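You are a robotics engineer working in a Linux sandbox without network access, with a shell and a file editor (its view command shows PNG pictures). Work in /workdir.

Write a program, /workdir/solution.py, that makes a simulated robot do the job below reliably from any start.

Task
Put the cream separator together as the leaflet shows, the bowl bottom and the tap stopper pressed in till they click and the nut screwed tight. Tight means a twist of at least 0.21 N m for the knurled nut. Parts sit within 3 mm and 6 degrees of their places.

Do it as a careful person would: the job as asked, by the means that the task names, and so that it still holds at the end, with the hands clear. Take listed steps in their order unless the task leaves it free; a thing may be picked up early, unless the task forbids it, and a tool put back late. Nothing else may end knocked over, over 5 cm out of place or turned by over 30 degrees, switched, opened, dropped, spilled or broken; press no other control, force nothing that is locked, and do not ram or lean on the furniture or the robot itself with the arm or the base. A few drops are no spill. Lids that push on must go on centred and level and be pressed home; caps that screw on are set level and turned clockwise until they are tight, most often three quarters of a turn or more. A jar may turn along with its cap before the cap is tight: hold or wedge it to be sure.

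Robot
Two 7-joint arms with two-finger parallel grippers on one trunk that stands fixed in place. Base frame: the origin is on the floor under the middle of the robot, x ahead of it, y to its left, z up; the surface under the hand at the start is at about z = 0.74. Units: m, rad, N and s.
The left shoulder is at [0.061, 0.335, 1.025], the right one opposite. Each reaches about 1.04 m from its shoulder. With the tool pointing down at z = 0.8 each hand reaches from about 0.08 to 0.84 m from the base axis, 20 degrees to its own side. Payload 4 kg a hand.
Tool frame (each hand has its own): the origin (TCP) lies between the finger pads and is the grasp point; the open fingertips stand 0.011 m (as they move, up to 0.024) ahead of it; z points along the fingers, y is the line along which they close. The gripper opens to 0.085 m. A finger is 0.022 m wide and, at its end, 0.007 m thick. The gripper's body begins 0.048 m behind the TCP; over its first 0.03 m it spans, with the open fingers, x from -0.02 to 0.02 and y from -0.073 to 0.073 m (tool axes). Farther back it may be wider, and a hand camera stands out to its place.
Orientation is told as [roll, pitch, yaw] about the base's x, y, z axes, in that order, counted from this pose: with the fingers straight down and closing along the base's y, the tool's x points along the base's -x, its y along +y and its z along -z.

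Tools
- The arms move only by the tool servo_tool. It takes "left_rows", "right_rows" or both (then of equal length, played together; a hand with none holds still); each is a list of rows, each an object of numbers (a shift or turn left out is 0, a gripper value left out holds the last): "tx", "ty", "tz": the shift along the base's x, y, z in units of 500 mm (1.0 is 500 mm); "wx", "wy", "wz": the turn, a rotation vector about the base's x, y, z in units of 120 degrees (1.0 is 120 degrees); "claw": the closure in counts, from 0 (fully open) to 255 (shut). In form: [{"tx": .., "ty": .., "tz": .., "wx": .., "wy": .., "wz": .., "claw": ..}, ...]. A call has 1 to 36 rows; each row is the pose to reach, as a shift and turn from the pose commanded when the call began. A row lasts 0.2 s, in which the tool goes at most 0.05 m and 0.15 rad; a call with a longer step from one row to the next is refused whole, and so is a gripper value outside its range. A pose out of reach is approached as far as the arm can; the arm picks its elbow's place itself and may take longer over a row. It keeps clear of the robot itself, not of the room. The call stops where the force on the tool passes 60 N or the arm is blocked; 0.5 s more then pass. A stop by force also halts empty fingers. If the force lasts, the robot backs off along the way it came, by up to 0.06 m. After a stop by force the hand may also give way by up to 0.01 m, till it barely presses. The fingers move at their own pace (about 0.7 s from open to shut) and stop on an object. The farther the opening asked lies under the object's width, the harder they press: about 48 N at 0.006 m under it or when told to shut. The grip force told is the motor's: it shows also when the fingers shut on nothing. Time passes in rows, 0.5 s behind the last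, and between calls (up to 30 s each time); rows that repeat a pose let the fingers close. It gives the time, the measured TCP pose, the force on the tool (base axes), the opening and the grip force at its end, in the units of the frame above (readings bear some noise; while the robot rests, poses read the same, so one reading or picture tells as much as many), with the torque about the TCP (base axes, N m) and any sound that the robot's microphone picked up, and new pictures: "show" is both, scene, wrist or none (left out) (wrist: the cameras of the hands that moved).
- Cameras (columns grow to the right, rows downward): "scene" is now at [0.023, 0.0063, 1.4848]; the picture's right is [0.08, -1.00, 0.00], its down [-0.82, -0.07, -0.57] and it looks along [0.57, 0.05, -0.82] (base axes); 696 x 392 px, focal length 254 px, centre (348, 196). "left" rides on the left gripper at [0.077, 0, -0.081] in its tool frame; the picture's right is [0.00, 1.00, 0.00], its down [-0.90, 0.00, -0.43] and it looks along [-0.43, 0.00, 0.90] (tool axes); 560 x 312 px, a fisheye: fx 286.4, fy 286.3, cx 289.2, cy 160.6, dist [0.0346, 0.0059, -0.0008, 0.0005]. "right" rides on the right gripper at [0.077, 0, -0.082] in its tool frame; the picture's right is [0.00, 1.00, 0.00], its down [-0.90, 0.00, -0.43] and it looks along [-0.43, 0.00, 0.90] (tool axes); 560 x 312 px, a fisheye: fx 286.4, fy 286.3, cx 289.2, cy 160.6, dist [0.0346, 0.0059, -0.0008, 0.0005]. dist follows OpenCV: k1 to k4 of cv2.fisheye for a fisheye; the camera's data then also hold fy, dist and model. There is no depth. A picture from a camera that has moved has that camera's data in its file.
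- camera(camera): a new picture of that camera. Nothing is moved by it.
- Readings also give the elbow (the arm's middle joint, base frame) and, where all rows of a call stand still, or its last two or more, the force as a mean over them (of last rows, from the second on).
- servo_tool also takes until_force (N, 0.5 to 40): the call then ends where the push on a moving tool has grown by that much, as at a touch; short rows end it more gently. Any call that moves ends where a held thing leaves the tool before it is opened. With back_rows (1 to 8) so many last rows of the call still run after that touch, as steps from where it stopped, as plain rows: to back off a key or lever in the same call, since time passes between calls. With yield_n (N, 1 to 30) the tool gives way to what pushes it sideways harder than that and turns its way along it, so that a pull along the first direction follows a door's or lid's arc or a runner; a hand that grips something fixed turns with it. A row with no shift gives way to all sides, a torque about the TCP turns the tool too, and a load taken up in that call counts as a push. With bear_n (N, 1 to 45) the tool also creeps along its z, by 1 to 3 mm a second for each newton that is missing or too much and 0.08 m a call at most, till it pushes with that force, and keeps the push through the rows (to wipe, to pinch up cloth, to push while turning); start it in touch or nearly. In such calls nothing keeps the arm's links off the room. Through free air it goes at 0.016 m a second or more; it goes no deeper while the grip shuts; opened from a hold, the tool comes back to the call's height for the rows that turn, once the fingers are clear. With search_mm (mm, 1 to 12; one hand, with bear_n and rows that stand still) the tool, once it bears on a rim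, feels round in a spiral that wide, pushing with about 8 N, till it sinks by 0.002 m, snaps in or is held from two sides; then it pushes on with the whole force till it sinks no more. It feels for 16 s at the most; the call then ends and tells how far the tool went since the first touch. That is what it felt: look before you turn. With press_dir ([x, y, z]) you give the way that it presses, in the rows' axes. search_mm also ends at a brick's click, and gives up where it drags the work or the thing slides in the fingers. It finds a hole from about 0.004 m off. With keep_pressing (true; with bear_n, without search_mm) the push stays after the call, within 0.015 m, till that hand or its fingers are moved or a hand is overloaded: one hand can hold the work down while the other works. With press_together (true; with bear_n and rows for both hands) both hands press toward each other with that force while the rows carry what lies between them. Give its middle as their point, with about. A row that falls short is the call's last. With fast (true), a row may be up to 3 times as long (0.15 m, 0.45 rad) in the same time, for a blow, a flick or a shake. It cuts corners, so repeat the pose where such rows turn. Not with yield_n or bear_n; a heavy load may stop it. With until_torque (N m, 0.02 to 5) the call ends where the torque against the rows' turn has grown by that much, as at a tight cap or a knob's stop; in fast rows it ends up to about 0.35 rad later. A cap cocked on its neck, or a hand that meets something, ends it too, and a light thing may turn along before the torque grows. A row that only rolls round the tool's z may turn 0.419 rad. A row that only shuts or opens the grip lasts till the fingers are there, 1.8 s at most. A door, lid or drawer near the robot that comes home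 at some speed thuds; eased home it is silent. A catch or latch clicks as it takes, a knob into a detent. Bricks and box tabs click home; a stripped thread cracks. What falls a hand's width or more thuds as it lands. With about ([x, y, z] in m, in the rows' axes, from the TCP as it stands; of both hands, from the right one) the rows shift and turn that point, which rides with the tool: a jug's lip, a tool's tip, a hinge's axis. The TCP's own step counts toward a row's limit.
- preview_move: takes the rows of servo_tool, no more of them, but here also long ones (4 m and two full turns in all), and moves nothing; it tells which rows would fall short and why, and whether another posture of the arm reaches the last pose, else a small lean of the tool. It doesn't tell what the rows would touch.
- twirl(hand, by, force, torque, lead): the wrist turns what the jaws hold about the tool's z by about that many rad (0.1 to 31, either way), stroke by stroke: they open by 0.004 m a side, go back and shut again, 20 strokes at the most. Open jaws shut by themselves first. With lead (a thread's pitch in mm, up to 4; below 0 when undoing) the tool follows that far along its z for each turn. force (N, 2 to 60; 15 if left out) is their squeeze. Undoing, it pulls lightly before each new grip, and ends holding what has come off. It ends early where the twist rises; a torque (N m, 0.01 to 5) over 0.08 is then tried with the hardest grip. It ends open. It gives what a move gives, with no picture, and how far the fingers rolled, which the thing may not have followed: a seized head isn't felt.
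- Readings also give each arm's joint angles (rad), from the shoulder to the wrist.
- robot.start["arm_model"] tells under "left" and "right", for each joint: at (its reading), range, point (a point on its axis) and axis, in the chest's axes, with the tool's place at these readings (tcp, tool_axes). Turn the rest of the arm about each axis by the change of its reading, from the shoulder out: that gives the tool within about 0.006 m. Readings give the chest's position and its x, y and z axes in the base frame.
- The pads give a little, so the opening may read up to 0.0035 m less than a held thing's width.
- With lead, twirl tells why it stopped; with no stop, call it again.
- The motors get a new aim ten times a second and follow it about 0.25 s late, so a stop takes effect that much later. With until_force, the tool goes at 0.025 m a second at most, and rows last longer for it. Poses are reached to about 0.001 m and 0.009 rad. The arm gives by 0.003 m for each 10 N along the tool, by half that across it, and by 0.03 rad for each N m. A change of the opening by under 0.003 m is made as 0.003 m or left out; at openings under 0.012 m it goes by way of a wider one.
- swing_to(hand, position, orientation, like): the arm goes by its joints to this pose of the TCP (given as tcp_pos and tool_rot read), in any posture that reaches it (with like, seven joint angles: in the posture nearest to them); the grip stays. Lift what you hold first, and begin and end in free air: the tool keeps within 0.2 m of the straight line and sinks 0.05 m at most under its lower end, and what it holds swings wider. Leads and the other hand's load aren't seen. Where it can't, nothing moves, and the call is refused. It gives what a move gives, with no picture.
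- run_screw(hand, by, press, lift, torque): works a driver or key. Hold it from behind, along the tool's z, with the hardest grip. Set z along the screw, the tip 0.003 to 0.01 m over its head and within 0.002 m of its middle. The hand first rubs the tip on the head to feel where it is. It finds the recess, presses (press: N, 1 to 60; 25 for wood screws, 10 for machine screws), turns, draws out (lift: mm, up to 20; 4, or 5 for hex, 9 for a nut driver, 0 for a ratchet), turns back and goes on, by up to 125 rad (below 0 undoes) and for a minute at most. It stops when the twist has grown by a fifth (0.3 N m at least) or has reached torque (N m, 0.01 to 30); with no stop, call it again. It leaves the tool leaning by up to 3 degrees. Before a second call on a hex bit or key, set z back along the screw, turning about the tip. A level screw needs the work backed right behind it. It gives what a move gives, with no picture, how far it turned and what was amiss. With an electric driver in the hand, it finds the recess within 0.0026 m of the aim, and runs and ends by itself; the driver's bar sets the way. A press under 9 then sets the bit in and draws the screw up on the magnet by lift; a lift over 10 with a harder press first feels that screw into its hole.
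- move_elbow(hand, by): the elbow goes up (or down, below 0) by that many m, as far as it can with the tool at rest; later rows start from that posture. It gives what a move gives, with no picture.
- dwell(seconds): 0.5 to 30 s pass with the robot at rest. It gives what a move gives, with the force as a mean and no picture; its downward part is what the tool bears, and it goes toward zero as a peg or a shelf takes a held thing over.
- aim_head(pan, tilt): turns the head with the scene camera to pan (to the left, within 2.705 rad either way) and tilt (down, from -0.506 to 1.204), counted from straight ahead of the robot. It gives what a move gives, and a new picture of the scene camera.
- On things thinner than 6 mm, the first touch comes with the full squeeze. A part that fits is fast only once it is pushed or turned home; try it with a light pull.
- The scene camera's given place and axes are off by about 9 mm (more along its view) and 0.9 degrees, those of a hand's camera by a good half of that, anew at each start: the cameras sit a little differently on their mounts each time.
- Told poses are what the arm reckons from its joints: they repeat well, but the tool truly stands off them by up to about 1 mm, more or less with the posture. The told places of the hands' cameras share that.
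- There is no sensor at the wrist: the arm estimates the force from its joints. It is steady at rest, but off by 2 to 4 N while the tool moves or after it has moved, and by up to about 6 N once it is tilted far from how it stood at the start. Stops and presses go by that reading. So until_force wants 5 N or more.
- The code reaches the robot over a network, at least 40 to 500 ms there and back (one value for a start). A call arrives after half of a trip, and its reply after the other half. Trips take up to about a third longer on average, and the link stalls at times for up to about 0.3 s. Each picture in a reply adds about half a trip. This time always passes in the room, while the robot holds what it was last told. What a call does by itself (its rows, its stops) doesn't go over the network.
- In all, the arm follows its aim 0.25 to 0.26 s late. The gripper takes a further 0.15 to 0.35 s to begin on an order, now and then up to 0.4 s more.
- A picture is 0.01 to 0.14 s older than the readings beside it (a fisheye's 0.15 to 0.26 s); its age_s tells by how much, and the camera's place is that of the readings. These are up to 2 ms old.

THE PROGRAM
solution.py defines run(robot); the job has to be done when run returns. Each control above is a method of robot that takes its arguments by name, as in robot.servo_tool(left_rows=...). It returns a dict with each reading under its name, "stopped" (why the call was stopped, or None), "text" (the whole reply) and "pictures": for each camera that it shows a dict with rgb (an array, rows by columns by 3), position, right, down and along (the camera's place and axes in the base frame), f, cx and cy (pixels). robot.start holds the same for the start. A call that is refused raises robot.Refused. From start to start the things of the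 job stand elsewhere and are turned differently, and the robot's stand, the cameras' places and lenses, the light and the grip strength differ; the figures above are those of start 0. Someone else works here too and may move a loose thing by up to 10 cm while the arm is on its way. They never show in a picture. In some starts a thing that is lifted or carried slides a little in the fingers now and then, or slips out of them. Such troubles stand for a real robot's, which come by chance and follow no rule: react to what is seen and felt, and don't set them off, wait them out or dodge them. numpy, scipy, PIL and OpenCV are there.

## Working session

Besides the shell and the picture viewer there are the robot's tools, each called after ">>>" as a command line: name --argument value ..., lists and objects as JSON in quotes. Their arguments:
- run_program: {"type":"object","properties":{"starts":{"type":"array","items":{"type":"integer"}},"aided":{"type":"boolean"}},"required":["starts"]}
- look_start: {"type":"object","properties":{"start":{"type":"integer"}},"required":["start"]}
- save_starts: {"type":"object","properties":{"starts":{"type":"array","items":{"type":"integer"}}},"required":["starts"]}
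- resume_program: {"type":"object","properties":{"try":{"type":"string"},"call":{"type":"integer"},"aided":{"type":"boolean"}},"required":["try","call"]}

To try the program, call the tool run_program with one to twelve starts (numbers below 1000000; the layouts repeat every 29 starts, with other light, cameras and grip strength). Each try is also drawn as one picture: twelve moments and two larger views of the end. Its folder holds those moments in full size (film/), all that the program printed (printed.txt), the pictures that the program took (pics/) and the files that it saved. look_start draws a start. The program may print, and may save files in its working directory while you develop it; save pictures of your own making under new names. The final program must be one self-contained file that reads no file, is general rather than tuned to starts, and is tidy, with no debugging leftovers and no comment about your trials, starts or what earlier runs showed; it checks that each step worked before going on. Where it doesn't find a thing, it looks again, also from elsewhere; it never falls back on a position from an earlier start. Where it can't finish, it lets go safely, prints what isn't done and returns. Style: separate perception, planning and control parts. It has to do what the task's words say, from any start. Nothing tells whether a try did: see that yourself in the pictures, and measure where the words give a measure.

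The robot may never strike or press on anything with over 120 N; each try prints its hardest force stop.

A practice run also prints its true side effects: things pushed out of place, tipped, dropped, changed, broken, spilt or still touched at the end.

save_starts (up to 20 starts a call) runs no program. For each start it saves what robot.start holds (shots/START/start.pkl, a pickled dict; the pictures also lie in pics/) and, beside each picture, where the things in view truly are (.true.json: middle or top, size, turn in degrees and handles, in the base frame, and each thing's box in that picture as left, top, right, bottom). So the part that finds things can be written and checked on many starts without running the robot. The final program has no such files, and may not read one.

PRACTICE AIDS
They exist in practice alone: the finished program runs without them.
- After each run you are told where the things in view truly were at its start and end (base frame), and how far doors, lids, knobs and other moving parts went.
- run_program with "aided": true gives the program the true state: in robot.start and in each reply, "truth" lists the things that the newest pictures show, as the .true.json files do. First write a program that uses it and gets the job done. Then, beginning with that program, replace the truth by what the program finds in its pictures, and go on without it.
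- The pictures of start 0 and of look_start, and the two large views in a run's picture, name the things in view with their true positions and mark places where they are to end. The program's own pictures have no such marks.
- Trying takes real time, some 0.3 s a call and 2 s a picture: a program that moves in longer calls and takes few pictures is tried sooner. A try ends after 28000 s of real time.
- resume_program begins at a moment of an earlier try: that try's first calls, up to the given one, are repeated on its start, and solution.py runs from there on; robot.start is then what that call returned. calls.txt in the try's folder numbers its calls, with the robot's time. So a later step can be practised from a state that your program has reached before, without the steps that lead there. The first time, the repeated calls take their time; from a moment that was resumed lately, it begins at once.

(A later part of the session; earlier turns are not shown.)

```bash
        off, turned = (thing.pose.p - seat.p) / MM, 0 if thing.shape.symmetric else wrap(thing.pose.yaw - seat.yaw)
        return (np.hypot(*off[:2]) < 2.7 and -2.7 < off[2] < 2.7 + proud and thing.pose.tilt < 5 * DEG
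                and abs(turned) < 4 * DEG)

    def take(self, thing):
        """Has a close look at the thing, plans its transfer, grips it and lifts it."""
        scene = self.scene
        views = self.inspect(thing, [], 1 + (thing.pose.tilt > 3 * DEG))
        self.check_around(thing, views)
        plan = self.planner.next_transfer(thing, self.seat(thing.name), scene.table)
        if not plan:
            raise self.setback(f"no grip on the {thing.name} has room", self.active, self.active.aim)
        arm, grip, way, planned = self.arms[plan.hand], plan.grip, plan.pick.way, thing.pose
        self.go(arm, plan.pick.tool.shifted(STANDOFF * way), grip.opening * MM)
        self.check_around(thing, [*views, arm.look()])
        tool = change(thing.shape, planned, thing.pose) @ plan.pick.tool
        if rows_between(tool, plan.pick.tool, 5 * MM) > 1:
            raise Setback(f"the {thing.name} lies otherwise than planned for")
        near, back = tool.shifted(0.6 * STANDOFF * way), tool.shifted(STANDOFF * way)
        if not arm.follow(glide(arm.aim, near) + glide(near, tool, 0.01), until_force=TOUCH + 2):
            arm.move(back)
            raise self.setback(f"the fingers met something on the way to the {thing.name}", arm, tool)
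        arm.grip(grip.closed)
        scene.loose.remove(thing)
        if not grip.holds(arm.gap):
            arm.grip(grip.opening * MM)
            arm.move(back)
            scene.missing.append(thing)
            raise self.setback(f"the fingers did not close on the {thing.name}", arm, tool)
        grasped = thing.at(arm.pose.inverse() @ thing.pose)
        self.load = Load(arm, plan, grasped, grasped)
        arm.move(back, step=0.015)
        self.check_load()

    def check_grip(self):
        """Makes sure that the part is still between the fingers."""
        load = self.load
        load.arm.rest()
        if not load.plan.grip.holds(load.arm.gap):
            self.scene.missing.append(load.thing)
            self.load = None
            raise Setback(f"the {load.held.name} slipped out of the fingers")

    def check_load(self):
        """Sees how the part sits in the fingers now."""
        load = self.load
        view = load.arm.look()
        if not load.plan.grip.holds(load.arm.gap):
            self.check_grip()
        found, slid = fit_held(load.grasped, view)
        if found.score > 0.8 * SURE:
            load.held, load.grasped = found, found if slid else load.grasped

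    def tool_for(self, target, near):
        """The tool pose, close to a given one, with which the held part is at the target."""
        held = self.load.held
        return change(held.shape, near @ held.pose, target) @ near

    def set_aside(self):
        """Changes the plan for the held part: it goes to a free place on the table."""
        load, planner = self.load, self.planner
        places = planner.free_places(load.thing, self.scene.table)
        stop = planner.set_down(load.arm.hand, load.thing, load.plan.grip, load.held.pose.inverse(), places)
        load.plan.place, load.plan.final = stop or load.plan.pick, False

    def put(self):
        """Brings the held part over its target, lowers it there and lets go. Returns the part."""
        load = self.load
        arm, plan, name = load.arm, load.plan, load.held.name
        target = self.seat(name, arm.hand) if plan.final else plan.place.part
        hover = max(self.planner.hover(load.held.shape, target), plan.place.drop + 0.012)
        self.go(arm, self.tool_for(target, plan.place.tool).raised(hover))
        self.check_load()
        tool = self.tool_for(target, plan.place.tool)
        arm.move(tool.raised(hover), step=0.01)
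        self.lower(tool, target, hover)
        if plan.final and name == "knurled nut":
            self.screw_tight()
        thing, self.load = load.held.at(target), None
        arm.grip(plan.grip.opening * MM)
        self.scene.loose.append(thing)
        arm.move(arm.aim.shifted(STANDOFF * plan.place.way), step=0.015)
        return thing

    def lower(self, tool, target, hover):
        """Lowers the held part till it rests. If it catches on the way to its seat, it feels for the way in."""
        load = self.load
        arm, drop = load.arm, load.plan.place.drop
        enough = max(drop, PARTS[load.held.name].proud * MM) + 2 * MM
        for feel in (True, False):
            arm.move(arm.aim.raised(tool.p[2] + (drop or -4 * MM) - arm.aim.p[2]), step=0.006, until_force=TOUCH)
            if not load.plan.grip.holds(arm.gap):
                self.check_grip()
            print(f"  {load.held.name}: rests {(load.thing.pose.p[2] - target.p[2]) / MM:.1f} mm over its place")
            if load.thing.pose.p[2] - target.p[2] < enough or not load.plan.final:
                return
            if feel:
                arm.bear(TOUCH, search_mm=4)
        arm.move(arm.aim.raised(tool.p[2] + hover - arm.aim.p[2]), step=0.01, until_force=25)
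        raise self.setback(f"the {load.held.name} caught on its way down", arm, tool)

    # ---------------------------------------------------------------- making fast

    def screw_tight(self):
        """Starts the nut on its thread under a light push, and turns it down till it is tight."""
        arm = self.load.arm
        arm.bear(TOUCH)
        for _ in range(6):
            self.rig.fastened = arm.twirl(25, NUT_TORQUE, NUT_LEAD)
            print(f"  twirled: {(self.load.thing.pose.p[2] - self.seat('knurled nut').p[2]) / MM:.1f} {self.rig.fastened}")
            if self.rig.fastened:
                return

    def press_home(self, thing):
        """Presses on top of the part with shut fingers, harder and harder, till it clicks."""
        hand, tool = self.planner.press(thing.pose.place(thing.shape.high[2] * UP))
        if not hand:
            raise Setback(f"the top of the {thing.name} is out of reach")
        arm = self.arms[hand]
        self.go(arm, tool.raised(0.025))
        arm.grip(0.0)
        arm.move(tool.raised(-0.012), step=0.005, until_force=TOUCH)
        for force in (20, 32, 45):
            if not self.rig.fastened:
                arm.bear(force, rows=8)
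                print(f"  pressed {force}: {(arm.pose.p[2] - tool.p[2]) / MM:.1f} {self.rig.fastened}")
        if not self.rig.fastened:
            arm.move(arm.aim.raised(-0.018), step=0.002)
        arm.move(tool.raised(STANDOFF), step=0.015)

    # ---------------------------------------------------------------- the steps

    def check_seat(self, thing, views, proud=0.0):
        """Looks whether the part sits on its seat, if need be from more sides, and notes its pose."""
        expected, others = thing.at(self.seat(thing.name)), self.scene.around(thing)
        for count in (2, 4):
            found = fit_seated(expected, self.inspect(thing, views, count, 0.1), others)
            print(f"  {thing.name}: seen at {(found.pose.p - expected.pose.p) / MM} tilt {found.pose.tilt / DEG:.1f} "
                  f"yaw {wrap(found.pose.yaw - expected.pose.yaw) / DEG * (not thing.shape.symmetric):.1f} score {found.score:.2f}")
            if found.score > SURE and self.sits(found, proud):
                break
        thing.pose = found.pose
        return found.score > 0.7 * SURE and self.sits(found, proud)

    def seat_lost(self, thing):
        self.scene.loose.remove(thing)
        self.scene.missing.append(thing)
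        return Setback(f"the {thing.name} does not sit right")

    def check_top(self):
        """Makes sure that the part mounted last still sits, or else counts it as loose again."""
        scene = self.scene
        if scene.mounted and not PARTS[scene.mounted[-1].name].proud:
            thing = scene.mounted.pop()
            scene.loose.append(thing)
            if not self.check_seat(thing, []):
                raise self.seat_lost(thing)
            self.count_in(thing)

    def count_in(self, thing):
        self.scene.loose.remove(thing)
        self.scene.mounted.append(thing.at(self.seat(thing.name)))

    def next_part(self):
        """Finds what is missing, and returns the loose part of the kind that is due, nearest to its seat."""
        scene = self.scene
        while scene.missing:
            thing = scene.missing.pop()
            self.look_for(thing.name, thing.centre)
        if not any(thing.name == self.due for thing in scene.loose):
            self.look_for(self.due)
        return min((thing for thing in scene.loose if thing.name == self.due),
                   key=lambda thing: np.linalg.norm(thing.centre - self.seat(self.due).p))

    def attempt(self):
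        """One try at the step that is due, from wherever the last one left off."""
        name, views = self.due, []
        proud = PARTS[name].proud
        if not self.load:
            thing = self.next_part()
            if name == "knurled nut" and not self.rig.fastened or not self.sits(thing, proud):
                self.take(thing)
        if load := self.load:
            if load.setbacks >= 2:
                self.set_aside()
            thing = self.put()
            if not load.plan.final:
                self.scene.missing.append(self.scene.loose.pop())
                return self.check_top() if load.setbacks >= 2 else None
            views.append(load.arm.look())
        if name in CLICKING and not self.rig.fastened:
            if not self.check_seat(thing, views, proud):
                raise self.seat_lost(thing)
            self.press_home(thing)
            views = []
        if proud and not self.rig.fastened:
            self.take(thing)
            raise Setback(f"the {name} is not fast")
        if not self.check_seat(thing, views):
            if not proud:
                raise self.seat_lost(thing)
            print(f"The {name} is fast, but could not be seen to sit right.")
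        self.count_in(thing)
        self.rig.fastened = False

    def step(self):
        """Tries the step that is due till it is done. Tells whether it is."""
        goal = len(self.scene.mounted) + 1
        for _ in range(ATTEMPTS):
            try:
                self.attempt()
            except Setback as setback:
                print(f"Step {len(self.scene.mounted) + 1}: {setback}.")
                if self.load:
                    self.load.setbacks += 1
            if len(self.scene.mounted) == goal:
                return True
        return False

    def finish(self):
        for arm in self.arms.values():
            self.go(arm, arm.parking)


def run(robot):
    job = Job(robot)
    job.take_stock()
    while len(job.scene.mounted) < len(STEPS) and job.step():
        pass
    job.finish()
E
sed -i 's/self.clicked/self.fastened/g' src/g_control.py; ./build.sh; cd my; python3 -c "
from sol import *
np.set_printoptions(precision=1,suppress=True)
for n,p in PARTS.items():
  for g in p.grips:
    if g.band and g.radius>=0: print(n,g.band,[(l,*((g.tool(l).p+fingertip(g.width*MM)*g.tool(l).axis)/MM)[[0,2]].round(1).tolist()) for l in g.leans])
"
```

```text
rubber ring (0.6, 5.6) [(0, 0.0, 0.6), (24, -7.0, 5.1), (30, -7.5, 6.1), (36, -7.8, 7.1), (42, -7.8, 8.0), (52, -7.6, 9.3), (62, -7.5, 10.3)]
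cone disc (-0.3, 2) [(0, 0.0, -0.3), (15, -7.8, 2.5), (30, -8.6, 5.2), (45, -7.8, 7.5)]
necked disc (16.5, 28.4) [(0, 0.0, 17.0), (10, -1.6, 18.4), (20, -3.2, 20.3), (30, -5.0, 22.0), (45, -7.8, 24.3)]
bowl hood (49, 61.5) [(0, 0.0, 50.0), (10, -1.6, 50.9), (20, -3.2, 52.8), (30, -4.9, 54.5), (40, -7.0, 56.1)]
knurled nut (1.6, 11.4) [(0, 0.0, 1.6), (3, -0.5, 2.2), (6, -0.9, 2.7), (9, -1.4, 3.3), (24, -4.3, 6.1), (36, -6.8, 8.1), (48, -8.1, 9.8), (132, -8.1, 3.2), (140, -7.3, 4.3), (160, -3.4, 7.6), (180, 0.0, 11.4)]
skim milk spout (55, 67.6) [(0, 0.0, 55.0), (12, -1.9, 57.3), (24, -3.8, 59.5), (36, -6.2, 61.5), (48, -8.2, 63.2), (60, -10.4, 64.5)]
skim milk spout (0, 5.5) [(120, -7.7, -4.0), (130, -7.7, -2.9), (140, -7.8, -1.6), (160, -5.8, 1.7), (180, -0.0, 5.5)]
skim milk spout (0, 24) [(120, -14.3, 14.5), (130, -11.4, 15.6), (140, -8.7, 16.9), (160, -4.3, 20.2), (180, -0.0, 24.0)]
cream spout (19, 35.4) [(0, 0.0, 19.0), (12, -2.1, 21.3), (24, -4.0, 23.5), (36, -6.0, 25.5), (48, -8.5, 27.2), (60, -11.9, 28.5)]
cream spout (0, 5.5) [(120, -7.7, -4.0), (130, -7.7, -2.9), (140, -7.8, -1.6), (160, -5.8, 1.7), (180, -0.0, 5.5)]
float chamber (29.5, 39.2) [(0, 0.0, 29.5), (12, -1.9, 31.8), (24, -4.3, 34.0), (36, -6.8, 36.0), (48, -8.0, 37.7), (60, -9.3, 39.0)]
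float chamber (0, 5.5) [(120, -7.7, -4.0), (130, -7.7, -2.9), (140, -7.8, -1.6), (160, -5.8, 1.7), (180, -0.0, 5.5)]
milk float (16, 24.2) [(0, 0.0, 16.0), (10, -1.6, 17.9), (20, -3.9, 19.8), (30, -6.3, 21.5), (45, -7.8, 23.8)]
milk float (1.6, 12) [(0, 0.0, 2.0), (15, -2.4, 4.4), (30, -5.5, 7.1)]
milk tank (62, 92.5) [(0, 0.0, 62.0), (12, -3.3, 64.3), (24, -6.4, 66.5), (36, -9.7, 68.5), (48, -12.9, 70.2), (60, -15.6, 71.5)]
milk tank (0, 3.4) [(120, -6.9, -6.1), (130, -7.5, -5.0), (140, -8.0, -3.7), (160, -7.5, -0.4), (180, 0.2, 3.4)]
```

```bash
cd /workdir; ls; ls my src; wc -l src/*.py my/*.py; cat build.sh; cat solution.py
```

```text
build.sh
my
pics
runs
shots
solution.py
src
start0
my:
M.npy
__pycache__
a.png
b.png
b29.py
ba.pkl
ba.py
base0.py
bias.py
c.png
cam.py
dbg.py
devrun.py
dv.py
fv.py
l1
lg.py
lib0.py
lib1.py
mont.py
p2.py
prof
prof.py
refine.py
resume.txt
scenes
sol.py
src_v1
survey_dev.py
t1.py
t10.py
t2.py
t3.py
t4.py
t5.py
t6.log
t6.py
t7.py
t8.py
t9.log
t9.py
tomo.py
truth.py

src:
a_geometry.py
b_shapes.py
c_camera.py
d_search.py
d_tracking.py
e_kinematics.py
f_planning.py
g_control.py
h_job.py
   339 src/a_geometry.py
   113 src/b_shapes.py
   286 src/c_camera.py
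   258 src/d_search.py
   144 src/d_tracking.py
   118 src/e_kinematics.py
   462 src/f_planning.py
   113 src/g_control.py
   433 src/h_job.py
    11 my/b29.py
    45 my/ba.py
    16 my/base0.py
    15 my/bias.py
    47 my/cam.py
     5 my/dbg.py
    84 my/devrun.py
    72 my/dv.py
    18 my/fv.py
    23 my/lg.py
    30 my/lib0.py
    68 my/lib1.py
    16 my/mont.py
    12 my/p2.py
    29 my/prof.py
    91 my/refine.py
  2266 my/sol.py
    36 my/survey_dev.py
    13 my/t1.py
    15 my/t10.py
    23 my/t2.py
    12 my/t3.py
    18 my/t4.py
     9 my/t5.py
    26 my/t6.py
     9 my/t7.py
    17 my/t8.py
    32 my/t9.py
    51 my/tomo.py
    15 my/truth.py
  5390 total
#!/bin/sh
cd /workdir; cat src/*.py > my/sol.py
import sys;sys.path.insert(0,'/workdir/my')
import devrun
def run(robot): devrun.run(robot)
```

```bash
cd /workdir; cat src/a_geometry.py src/b_shapes.py
```

```text
"""Assembles a hand-cranked cream separator with a two-armed robot.

The file has five parts: geometry and shapes, perception, planning, control, and the job itself.
Lengths are in metres unless a table says millimetres.
"""
import copy
import itertools
from dataclasses import dataclass
from functools import cached_property, lru_cache

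import cv2
import numpy as np
from scipy.linalg import block_diag
from scipy.spatial.transform import Rotation

MM = 0.001
DEG = np.pi / 180
UP = np.array([0.0, 0.0, 1.0])
HANDS = ("left", "right")


# ======================================================================================
# Geometry
# ======================================================================================

def unit(v):
    v = np.asarray(v, float)
    return v / (np.linalg.norm(v, axis=-1, keepdims=True) + 1e-12)


def turn(rotvec):
    return Rotation.from_rotvec(rotvec).as_matrix()


def rotvec_of(matrix):
    return Rotation.from_matrix(matrix).as_rotvec()


def turn_z(angle):
    c, s = np.cos(angle), np.sin(angle)
    return np.array([[c, -s, 0.0], [s, c, 0.0], [0.0, 0.0, 1.0]])


def turn_y(angle):
    c, s = np.cos(angle), np.sin(angle)
    return np.array([[c, 0.0, s], [0.0, 1.0, 0.0], [-s, 0.0, c]])


def angle_between(a, b):
    return float(np.arctan2(np.linalg.norm(np.cross(a, b)), np.dot(a, b)))


def swing(a, b):
    """Rotation vector of the shortest turn from direction a to direction b."""
    return unit(np.cross(a, b)) * angle_between(a, b)


def wrap(angle):
    return (angle + np.pi) % (2 * np.pi) - np.pi


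def heading(v):
    return float(np.arctan2(v[1], v[0]))


def level(angle):
    return np.array([np.cos(angle), np.sin(angle), 0.0])


class Pose:
    """A rigid placement: rotation R (its columns are the axes) and origin p."""

    __slots__ = ("R", "p")

    def __init__(self, p=(0.0, 0.0, 0.0), R=None):
        self.p = np.array(p, float)
        self.R = np.eye(3) if R is None else np.asarray(R, float)

    def __matmul__(self, other):
        return Pose(self.p + self.R @ other.p, self.R @ other.R)

    def inverse(self):
        return Pose(-self.R.T @ self.p, self.R.T)

    def place(self, points):
        return np.asarray(points, float) @ self.R.T + self.p

    def local(self, points):
        return (np.asarray(points, float) - self.p) @ self.R

    def shifted(self, shift):
        return Pose(self.p + shift, self.R)

    def raised(self, height):
        return self.shifted(height * UP)

    def turned(self, rotation, about):
        return Pose(about + rotation @ (self.p - about), rotation @ self.R)

    @property
    def axis(self):
        return self.R[:, 2]

    @property
    def tilt(self):
        return angle_between(self.axis, UP)

    @property
    def yaw(self):
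        return heading(self.R[:, 0])


class Lathe:
    """A solid of revolution about z.

    The outline runs counter-clockwise in the (r, z) plane, in millimetres. A third number at
    a corner tells how well that crease shows in a picture when it is not part of the contour.
    """

    def __init__(self, colour, outline, frame=None):
        table = np.array([(*corner, 0.0)[:3] for corner in outline], float)
        self.colour = colour
        self.frame = frame or Pose()
        self.start = table[:, :2] * MM
        self.crease = table[:, 2]
        self.step = np.roll(self.start, -1, axis=0) - self.start
        self.length = np.linalg.norm(self.step, axis=1)
        self.normal = np.c_[self.step[:, 1], -self.step[:, 0]] / self.length[:, None]
        self.real = (self.start[:, 0] > 0) | (self.step[:, 0] != 0)

    def distance(self, points):
        """Signed distance from points in the shape's frame to the solid."""
        q = self.frame.local(points)
        dr = np.hypot(q[..., 0], q[..., 1])[..., None] + 1e-9 - self.start[:, 0]
        dz = q[..., 2:] - self.start[:, 1]
        sr, sz = self.step.T
        along = np.clip((dr * sr + dz * sz) / self.length ** 2, 0, 1)
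        gap = np.hypot(dr - along * sr, dz - along * sz)[..., self.real].min(-1)
        crossed = ((dz < 0) != (dz < sz)) & (dr < sr * dz / np.where(sz == 0, 1, sz))
        return np.where(crossed.sum(-1) % 2 == 1, -gap, gap)

    def hides(self, points, eye):
        """Which of the points the solid hides from the eye."""
        p = self.frame.local(points)
        d = self.frame.local(eye) - p
        span = np.linalg.norm(d, axis=1, keepdims=True)
        d /= span
        r0, z0 = self.start[self.real].T
        sr, sz = self.step[self.real].T
        sz = np.where(sz == 0, 2e-5, sz)
        r_at, r_rate = r0 + sr / sz * (p[:, 2:] - z0), sr / sz * d[:, 2:]
        a = (d[:, :2] ** 2).sum(1, keepdims=True) - r_rate ** 2 + 1e-15
        b = (p[:, :2] * d[:, :2]).sum(1, keepdims=True) - r_at * r_rate
        c = (p[:, :2] ** 2).sum(1, keepdims=True) - r_at ** 2
        square = b * b - a * c
        root = np.sqrt(np.maximum(square, 0))
        hidden = np.zeros(len(p), bool)
        for s in ((-b - root) / a, (-b + root) / a):
            share = (p[:, 2:] + s * d[:, 2:] - z0) / sz
            hidden |= ((square > 0) & (s > MM) & (s < span) & (share >= 0) & (share <= 1)).any(1)
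        return hidden

    def edges(self, eye, spacing):
        """Points, tangents and weights along the creases and contours that face the eye."""
        e = self.frame.local(eye)
        corner = np.nonzero(self.start[:, 0] > 0)[0]
        count = np.clip(2 * np.pi * self.start[corner, 0] / spacing, 10, 72).astype(int)
        i = np.repeat(corner, count)
        angle = np.concatenate([(np.arange(n) + 0.37 * k) * 2 * np.pi / n for k, n in enumerate(count)])
        cos, sin = np.cos(angle), np.sin(angle)
        r, z = self.start[i].T
        sight = np.c_[e[0] * cos + e[1] * sin - r, e[2] - z]
        after, before = (sight * self.normal[i]).sum(1) > 0, (sight * self.normal[i - 1]).sum(1) > 0
        weight = np.where(after != before, 1.0, self.crease[i] * after)
        out = unit(self.normal[i] + self.normal[i - 1])
        rows = [np.c_[r * cos, r * sin, z, -sin, cos, 0 * z, out[:, 0] * cos, out[:, 0] * sin, out[:, 1],
                      weight][weight > 0]]
        for k in np.nonzero((self.normal[:, 0] > 0.05) & (self.length > 3 * MM))[0]:
            (r0, z0), (nr, nz), (tr, tz) = self.start[k], self.normal[k], self.step[k] / self.length[k]
            cosine = (nr * r0 - nz * (e[2] - z0)) / (nr * np.hypot(e[0], e[1]) + 1e-12)
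            if abs(cosine) < 0.98:
                n = int(np.clip(self.length[k] / spacing, 1, 24))
                r, z = (self.start[k] + self.step[k] * (np.arange(n)[:, None] + 0.5) / n).T
                for side in (-1, 1):
                    c, s, _ = level(heading(e) + side * np.arccos(cosine))
                    rest = np.tile([tr * c, tr * s, tz, nr * c, nr * s, nz, 1.0], (n, 1))
                    rows.append(np.c_[r * c, r * s, z, rest])
        rows = np.vstack(rows)
        R = self.frame.R
        return self.frame.place(rows[:, :3]), rows[:, 3:6] @ R.T, rows[:, 6:9] @ R.T, rows[:, 9]

    def surface(self, spacing):
        """Points spread over the surface, with their normals."""
        rows = []
        for k in np.nonzero(self.real)[0]:
            rings = max(1, round(self.length[k] / spacing))
            for j in range(rings):
                r, z = self.start[k] + self.step[k] * (j + 0.5) / rings
                n = max(3, round(2 * np.pi * r / spacing * min(1.0, self.length[k] / spacing)))
                angle = (np.arange(n) + 0.37 * (j + k)) * 2 * np.pi / n
                cos, sin, (nr, nz) = np.cos(angle), np.sin(angle), self.normal[k]
                rows.append(np.c_[r * cos, r * sin, np.full(n, z), nr * cos, nr * sin, np.full(n, nz)])
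        rows = np.vstack(rows)
        return self.frame.place(rows[:, :3]), rows[:, 3:] @ self.frame.R.T

    def corners(self, spacing):
        """Points around every circle of the outline."""
        rings = []
        for r, z in self.start:
            angle = np.linspace(0, 2 * np.pi, max(8, round(2 * np.pi * r / spacing)), endpoint=False)
            rings.append(np.c_[r * np.cos(angle), r * np.sin(angle), np.full(len(angle), z)])
        return self.frame.place(np.vstack(rings))


class Box:
    """A box between two opposite corners, given in millimetres."""

    def __init__(self, colour, low, high, frame=None, crease=0.0):
        low, high = np.array(low) * MM, np.array(high) * MM
        self.colour, self.crease = colour, crease
        self.half = np.abs(high - low) / 2
        self.frame = (frame or Pose()) @ Pose((low + high) / 2)

    def distance(self, points):
        q = np.abs(self.frame.local(points)) - self.half
        return np.linalg.norm(np.maximum(q, 0), axis=-1) + np.minimum(q.max(-1), 0)

    def hides(self, points, eye):
        p = self.frame.local(points)
        d = self.frame.local(eye) - p + 1e-12
        a, b = (-self.half - p) / d, (self.half - p) / d
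        enter, leave = np.minimum(a, b).max(1), np.maximum(a, b).min(1)
        return (enter < leave) & (leave * np.linalg.norm(d, axis=1) > MM) & (enter < 1)

    def edges(self, eye, spacing):
        e, axes, rows = self.frame.local(eye), np.eye(3), [np.zeros((0, 10))]
        for k, si, sj in itertools.product(range(3), (-1, 1), (-1, 1)):
            i, j = (k + 1) % 3, (k + 2) % 3
            facing = int(si * e[i] > self.half[i]) + int(sj * e[j] > self.half[j])
            weight = (0.0, 1.0, self.crease)[facing]
            if weight:
                n = int(np.clip(2 * self.half[k] / spacing, 1, 40))
                out = si * axes[i] + sj * axes[j]
                points = (out + axes[k] * ((2 * np.arange(n)[:, None] + 1) / n - 1)) * self.half
                rows.append(np.c_[points, np.tile([*axes[k], *unit(out), weight], (n, 1))])
        rows = np.vstack(rows)
        R = self.frame.R
        return self.frame.place(rows[:, :3]), rows[:, 3:6] @ R.T, rows[:, 6:9] @ R.T, rows[:, 9]

    def surface(self, spacing):
        counts = np.maximum(1, np.round(2 * self.half / spacing)).astype(int)
        ticks = [(2 * np.arange(n) + 1) / n - 1 for n in counts]
        points, normals = [], []
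        for k, side in itertools.product(range(3), (-1, 1)):
            grid = np.array(list(itertools.product(*[[side] if i == k else ticks[i] for i in range(3)])))
            points.append(grid * self.half)
            normals.append(np.tile(side * np.eye(3)[k], (len(grid), 1)))
        return self.frame.place(np.vstack(points)), np.vstack(normals) @ self.frame.R.T

    def corners(self, spacing):
        """Points along the twelve edges."""
        ticks = [np.linspace(-1, 1, max(2, int(np.ceil(2 * h / spacing)) + 1)) for h in self.half]
        grid = np.array(list(itertools.product(*ticks)))
        return self.frame.place(grid[(np.abs(grid) == 1).sum(1) >= 2] * self.half)


class Shape:
    """The union of solids. Those in `plain` take up room but are not matched in pictures."""

    def __init__(self, solids, plain=(), symmetric=True):
        self.seen, self.solids, self.symmetric = list(solids), [*solids, *plain], symmetric
        rough = np.vstack([s.corners(5 * MM) for s in self.solids])
        self.low, self.high = rough.min(0), rough.max(0)
        self.centre = (self.low + self.high) / 2
        self.radius = np.linalg.norm(rough - self.centre, axis=1).max()
        self.hull = np.vstack([s.corners(np.clip(self.radius / 12, 3 * MM, 12 * MM)) for s in self.solids])
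        self.spacing = float(np.clip(self.radius / 12, 2 * MM, 12 * MM))
        skins = [s.surface(1.5 * self.spacing) for s in self.seen]
        self.skin = np.vstack([points for points, _ in skins])
        self.skin_normal = np.vstack([normals for _, normals in skins])
        self.skin_colour = np.concatenate([[s.colour] * len(points) for s, (points, _) in zip(self.seen, skins)])

    @cached_property
    def body(self):
        """The shape without what sticks out from it sideways."""
        return self if self.symmetric else Shape(self.seen[:1])

    @cached_property
    def dense(self):
        """Points all over the surface, at most 2 mm apart."""
        return np.vstack([points for s in self.solids for points in (s.surface(2 * MM)[0], s.corners(2 * MM))])

    def distance(self, points):
        return np.min([s.distance(points) for s in self.solids], axis=0)

    def hides(self, points, eye):
        return np.any([s.hides(points, eye) for s in self.solids], axis=0)

    def edges(self, eye, spacing=None):
        """Visible edge points with their tangents, outward directions, weights and colours."""
        parts = [s.edges(eye, spacing or self.spacing) for s in self.seen]
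        colour = np.concatenate([np.full(len(part[0]), s.colour) for s, part in zip(self.seen, parts)])
        points, tangents, out, weight = (np.concatenate(column) for column in zip(*parts))
        keep = ~self.hides(points + 0.2 * MM * out, eye)
        return points[keep], tangents[keep], out[keep], weight[keep], colour[keep]

    def visible_skin(self, eye, most=120):
        facing = np.nonzero((unit(eye - self.skin) * self.skin_normal).sum(1) > 0.3)[0]
        facing = facing[::len(facing) // most + 1]
        facing = facing[~self.hides(self.skin[facing] + 0.3 * MM * self.skin_normal[facing], eye)]
        return self.skin[facing], self.skin_colour[facing]


@dataclass(eq=False)
class Thing:
    """A shape at a place."""

    name: str
    shape: Shape
    pose: Pose
    score: float = 0.0

    @property
    def centre(self):
        return self.pose.place(self.shape.centre)

    def at(self, pose):
        return Thing(self.name, self.shape, pose)

    def distance(self, points):
        return self.shape.distance(self.pose.local(points))

    def hides(self, points, eye):
        to_centre, rays = self.centre - eye, unit(points - eye)
        near = np.linalg.norm(np.cross(rays, to_centre), axis=1) < self.shape.radius
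        hidden = np.zeros(len(points), bool)
        if near.any():
            hidden[near] = self.shape.hides(self.pose.local(points[near]), self.pose.local(eye))
        return hidden


# ======================================================================================
# Shapes of the parts, the fixtures and the gripper (millimetres)
# ======================================================================================

TEAL, WOOD, RED, ORANGE, YELLOW, BRASS, BLUE, WHITE, STEEL, BLACK = range(10)


def rod(colour, radius, start, end):
    start, end = np.array(start, float), np.array(end, float)
    length = np.linalg.norm(end - start)
    return Lathe(colour, [(0, 0), (radius, 0), (radius, length), (0, length)],
                 Pose(start * MM, turn(swing(UP, end - start))))


DISC_PEGS = list(itertools.product((-132, -44), (90, 0, -90)))
NECKED_PEG = (44, 0)

SHAPES = {
    "bowl bottom": Shape([
        Lathe(STEEL, [(0, 11), (5.3, 11), (5.3, 1.9), (7.2, 0, .5), (37, 0, .6), (37, 10, .6), (30.2, 10),
                      (30.2, 12, .3), (28.5, 14, .6), (6.3, 14), (6.3, 75, .5), (6.6, 75.2), (6.6, 87.5), (4.8, 90, .6), (0, 90)])]),
    "rubber ring": Shape([Lathe(RED, [(30.7, 0), (36.1, 0), (35.9, 5.4), (30.6, 5.6)])]),
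    "milk distributor": Shape([
        Lathe(BRASS, [(7.2, 2), (9.3, 0), (27, 0), (27, 1.4), (14, 16.8, .3), (10.4, 16.8), (10.4, 48, .6),
                      (9, 50), (7.1, 50, .8)])]),
    "cone disc": Shape([
        Lathe(STEEL, [(11, 15.4), (13.5, 14.8), (27.4, 0), (28, 1.7), (14.6, 16.5, .8), (10.9, 16.7, .8)])]),
    "necked disc": Shape([
        Lathe(BLUE, [(10.7, 15.8), (13.5, 14.6), (27.2, 0), (28, 1.3), (14.3, 15.7), (14.4, 28.2, .3),
                     (10.9, 28.6, .6)])]),
    "bowl hood": Shape([
        Lathe(STEEL, [(7, 59), (16, 57), (16, 47), (32, 29), (32, 0, .5), (35.9, 0, .5), (36, 30.7, .6),
                      (19.4, 48.1, .4), (19.6, 61.5, .8), (7, 61.5, 1)])]),
    "knurled nut": Shape([Lathe(BRASS, [(6.9, 2), (8.6, 0, 1), (15.7, 0, .6), (16.1, 13, .6), (6.9, 13, 1)])]),
    "skim milk spout": Shape([
        Lathe(WHITE, [(27.7, 63.8), (51, 36), (50.6, 0), (54, 0), (54, 6), (58.5, 6.2), (58.8, 67.9, .3),
                      (54.9, 67.4, .4), (55.5, 37), (27.6, 67, .3)]),
        rod(WHITE, 8, (57, 0, 46), (127.3, 0, 36))], symmetric=False),
    "cream spout": Shape([
        Lathe(YELLOW, [(23.2, 20), (51, 8), (51, 0), (54, 0), (54, 6), (58.3, 6), (58.7, 35.7, .3), (55, 35, .4),
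                       (55, 10), (22.5, 23, .3)]),
        rod(YELLOW, 8, (57, 0, 20), (117, 0, 12))], symmetric=False),
    "float chamber": Shape([
        Lathe(STEEL, [(3.6, 7), (51, 7), (50.5, 0), (54, 0), (54, 6), (58, 6), (58.8, 39.8, .5), (56.2, 38.5, .6),
                      (55.4, 26, .4), (28.5, 14.4, .4), (27.2, 10.7, .3), (3.4, 11, 1)])]),
    "milk float": Shape([
        Lathe(ORANGE, [(0, 0), (23, 0), (24.8, 3), (25, 10.6), (22.4, 14.2, .2), (6.6, 15), (6, 24.2, .3),
                       (0, 24.2)])]),
    "milk tank": Shape([
        Lathe(STEEL, [(0, 4), (51, 4), (50.5, 0), (54, 0), (54, 6), (57.2, 6), (84.2, 38.6, .4), (87.6, 92.6, .6),
                      (86.2, 92.5, .6), (83, 39.2, .4), (57, 8.4, .4), (0, 8.4)]),
        Lathe(BRASS, [(6.8, 8.4), (12.4, 8.4, .6), (12.6, 25.6, .5), (7.9, 26.4, .5), (6.8, 24)])]),
    "tap stopper": Shape([
        Lathe(WHITE, [(0, 0.4), (4.4, 0.4), (5.9, 3), (6, 88.3), (0, 88.3)]),
        Lathe(BLACK, [(0, 88.3), (12.6, 88.3), (12.6, 104), (0, 104)])]),
    "base": Shape([
        Lathe(RED, [(0, 10), (59, 10), (46.2, 29.6), (45.8, 64.8), (60.4, 79), (61, 97.4, .3), (55.2, 95.9, .6),
                    (55, 89.5, .2), (0, 89.5)]),
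        Box(RED, (-74.1, -69, 2), (74.1, 69, 9.2))],
        plain=[rod(RED, 18, (40, 0, 58), (76, 0, 58)), rod(STEEL, 7, (76, 0, 58), (89, 0, 58)),
               rod(STEEL, 5, (83, 0, 58), (83, 48, 78)), rod(WOOD, 10, (88, 48, 78), (135, 48, 78)),
               rod(STEEL, 5, (0, 0, 88), (0, 0, 100))], symmetric=False),
    "board": Shape(
        [Box(WOOD, (-171.8, -129.3, 0.8), (171.8, 129.3, 10))],
        plain=[rod(WOOD, 16, (132, -90, 10), (132, -90, 40)),
               Box(WOOD, (5, -79, 10), (83, -71, 20)), Box(WOOD, (5, -109, 10), (83, -101, 20)),
               *(rod(WOOD, 9, (x, y, 10), (x, y, 36)) for x, y in (*DISC_PEGS, NECKED_PEG))], symmetric=False),
    "leaflet": Shape(
        [Box(WHITE, (0, -214, 0), (4, 214, 315), Pose(R=turn_y(29 * DEG)))],
        plain=[Box(WHITE, (x, -214, 0), (200, 214, 1.7 * x)) for x in (20, 50, 90, 150)], symmetric=False),
}

PAD_LENGTH = 37.5 * MM
MAX_GAP = 85 * MM


def fingertip(gap):
    """How far the fingertips stand ahead of the TCP at an opening; they swing on 56.7 mm links."""
    return np.sqrt(56.7 ** 2 - (37 - (MAX_GAP - gap) / MM / 2) ** 2) * MM - 32.3 * MM


def finger_pads(gap):
    half, tip = gap / 2 / MM, fingertip(gap) / MM
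    return [Box(BLACK, (-11, side * (half + 0.2), tip - PAD_LENGTH / MM), (11, side * (half + 6.6), tip), crease=0.7)
            for side in (-1, 1)]


def finger_links(gap):
    """The backs of the fingers and the links that carry them."""
    half, tip = gap / 2 / MM, fingertip(gap) / MM
    solids = []
    for side in (-1, 1):
        solids.append(Box(BLACK, (-9.5, side * (half + 6), tip - 40), (9.5, side * (half + 14), tip - 6)))
        for width, start, end in ((19.5, (half + 7, tip - 45), (12.7, -81)),
                                  (15, (half + 7, tip - 43), (half + 26, tip - 50)),
                                  (15, (half + 26, tip - 50), (63 + half / 14, tip - 97))):
            start, end = (np.array([0, side * y, z]) for y, z in (start, end))
            frame = Pose(start * MM, turn(swing(UP, end - start)))
            solids.append(Box(BLACK, (-width, -6, -5), (width, 6, np.linalg.norm(end - start) + 5), frame))
    return solids


HAND_BODY = [
    Box(BLACK, (-16, -26, -100), (16, 26, -48)),
    Box(BLACK, (-20, -42, -100), (20, 42, -66)),
    rod(BLACK, 39, (0, 0, -150), (0, 0, -98)),
    Box(BLACK, (-56, -19, -124), (-27, 19, -81)),
    Box(BLACK, (63, -16, -118), (101, 16, -81)),
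    Box(WHITE, (35, -46, -165), (86, 46, -123)),
    rod(WHITE, 48, (0, 0, -350), (0, 0, -150)),
]
```

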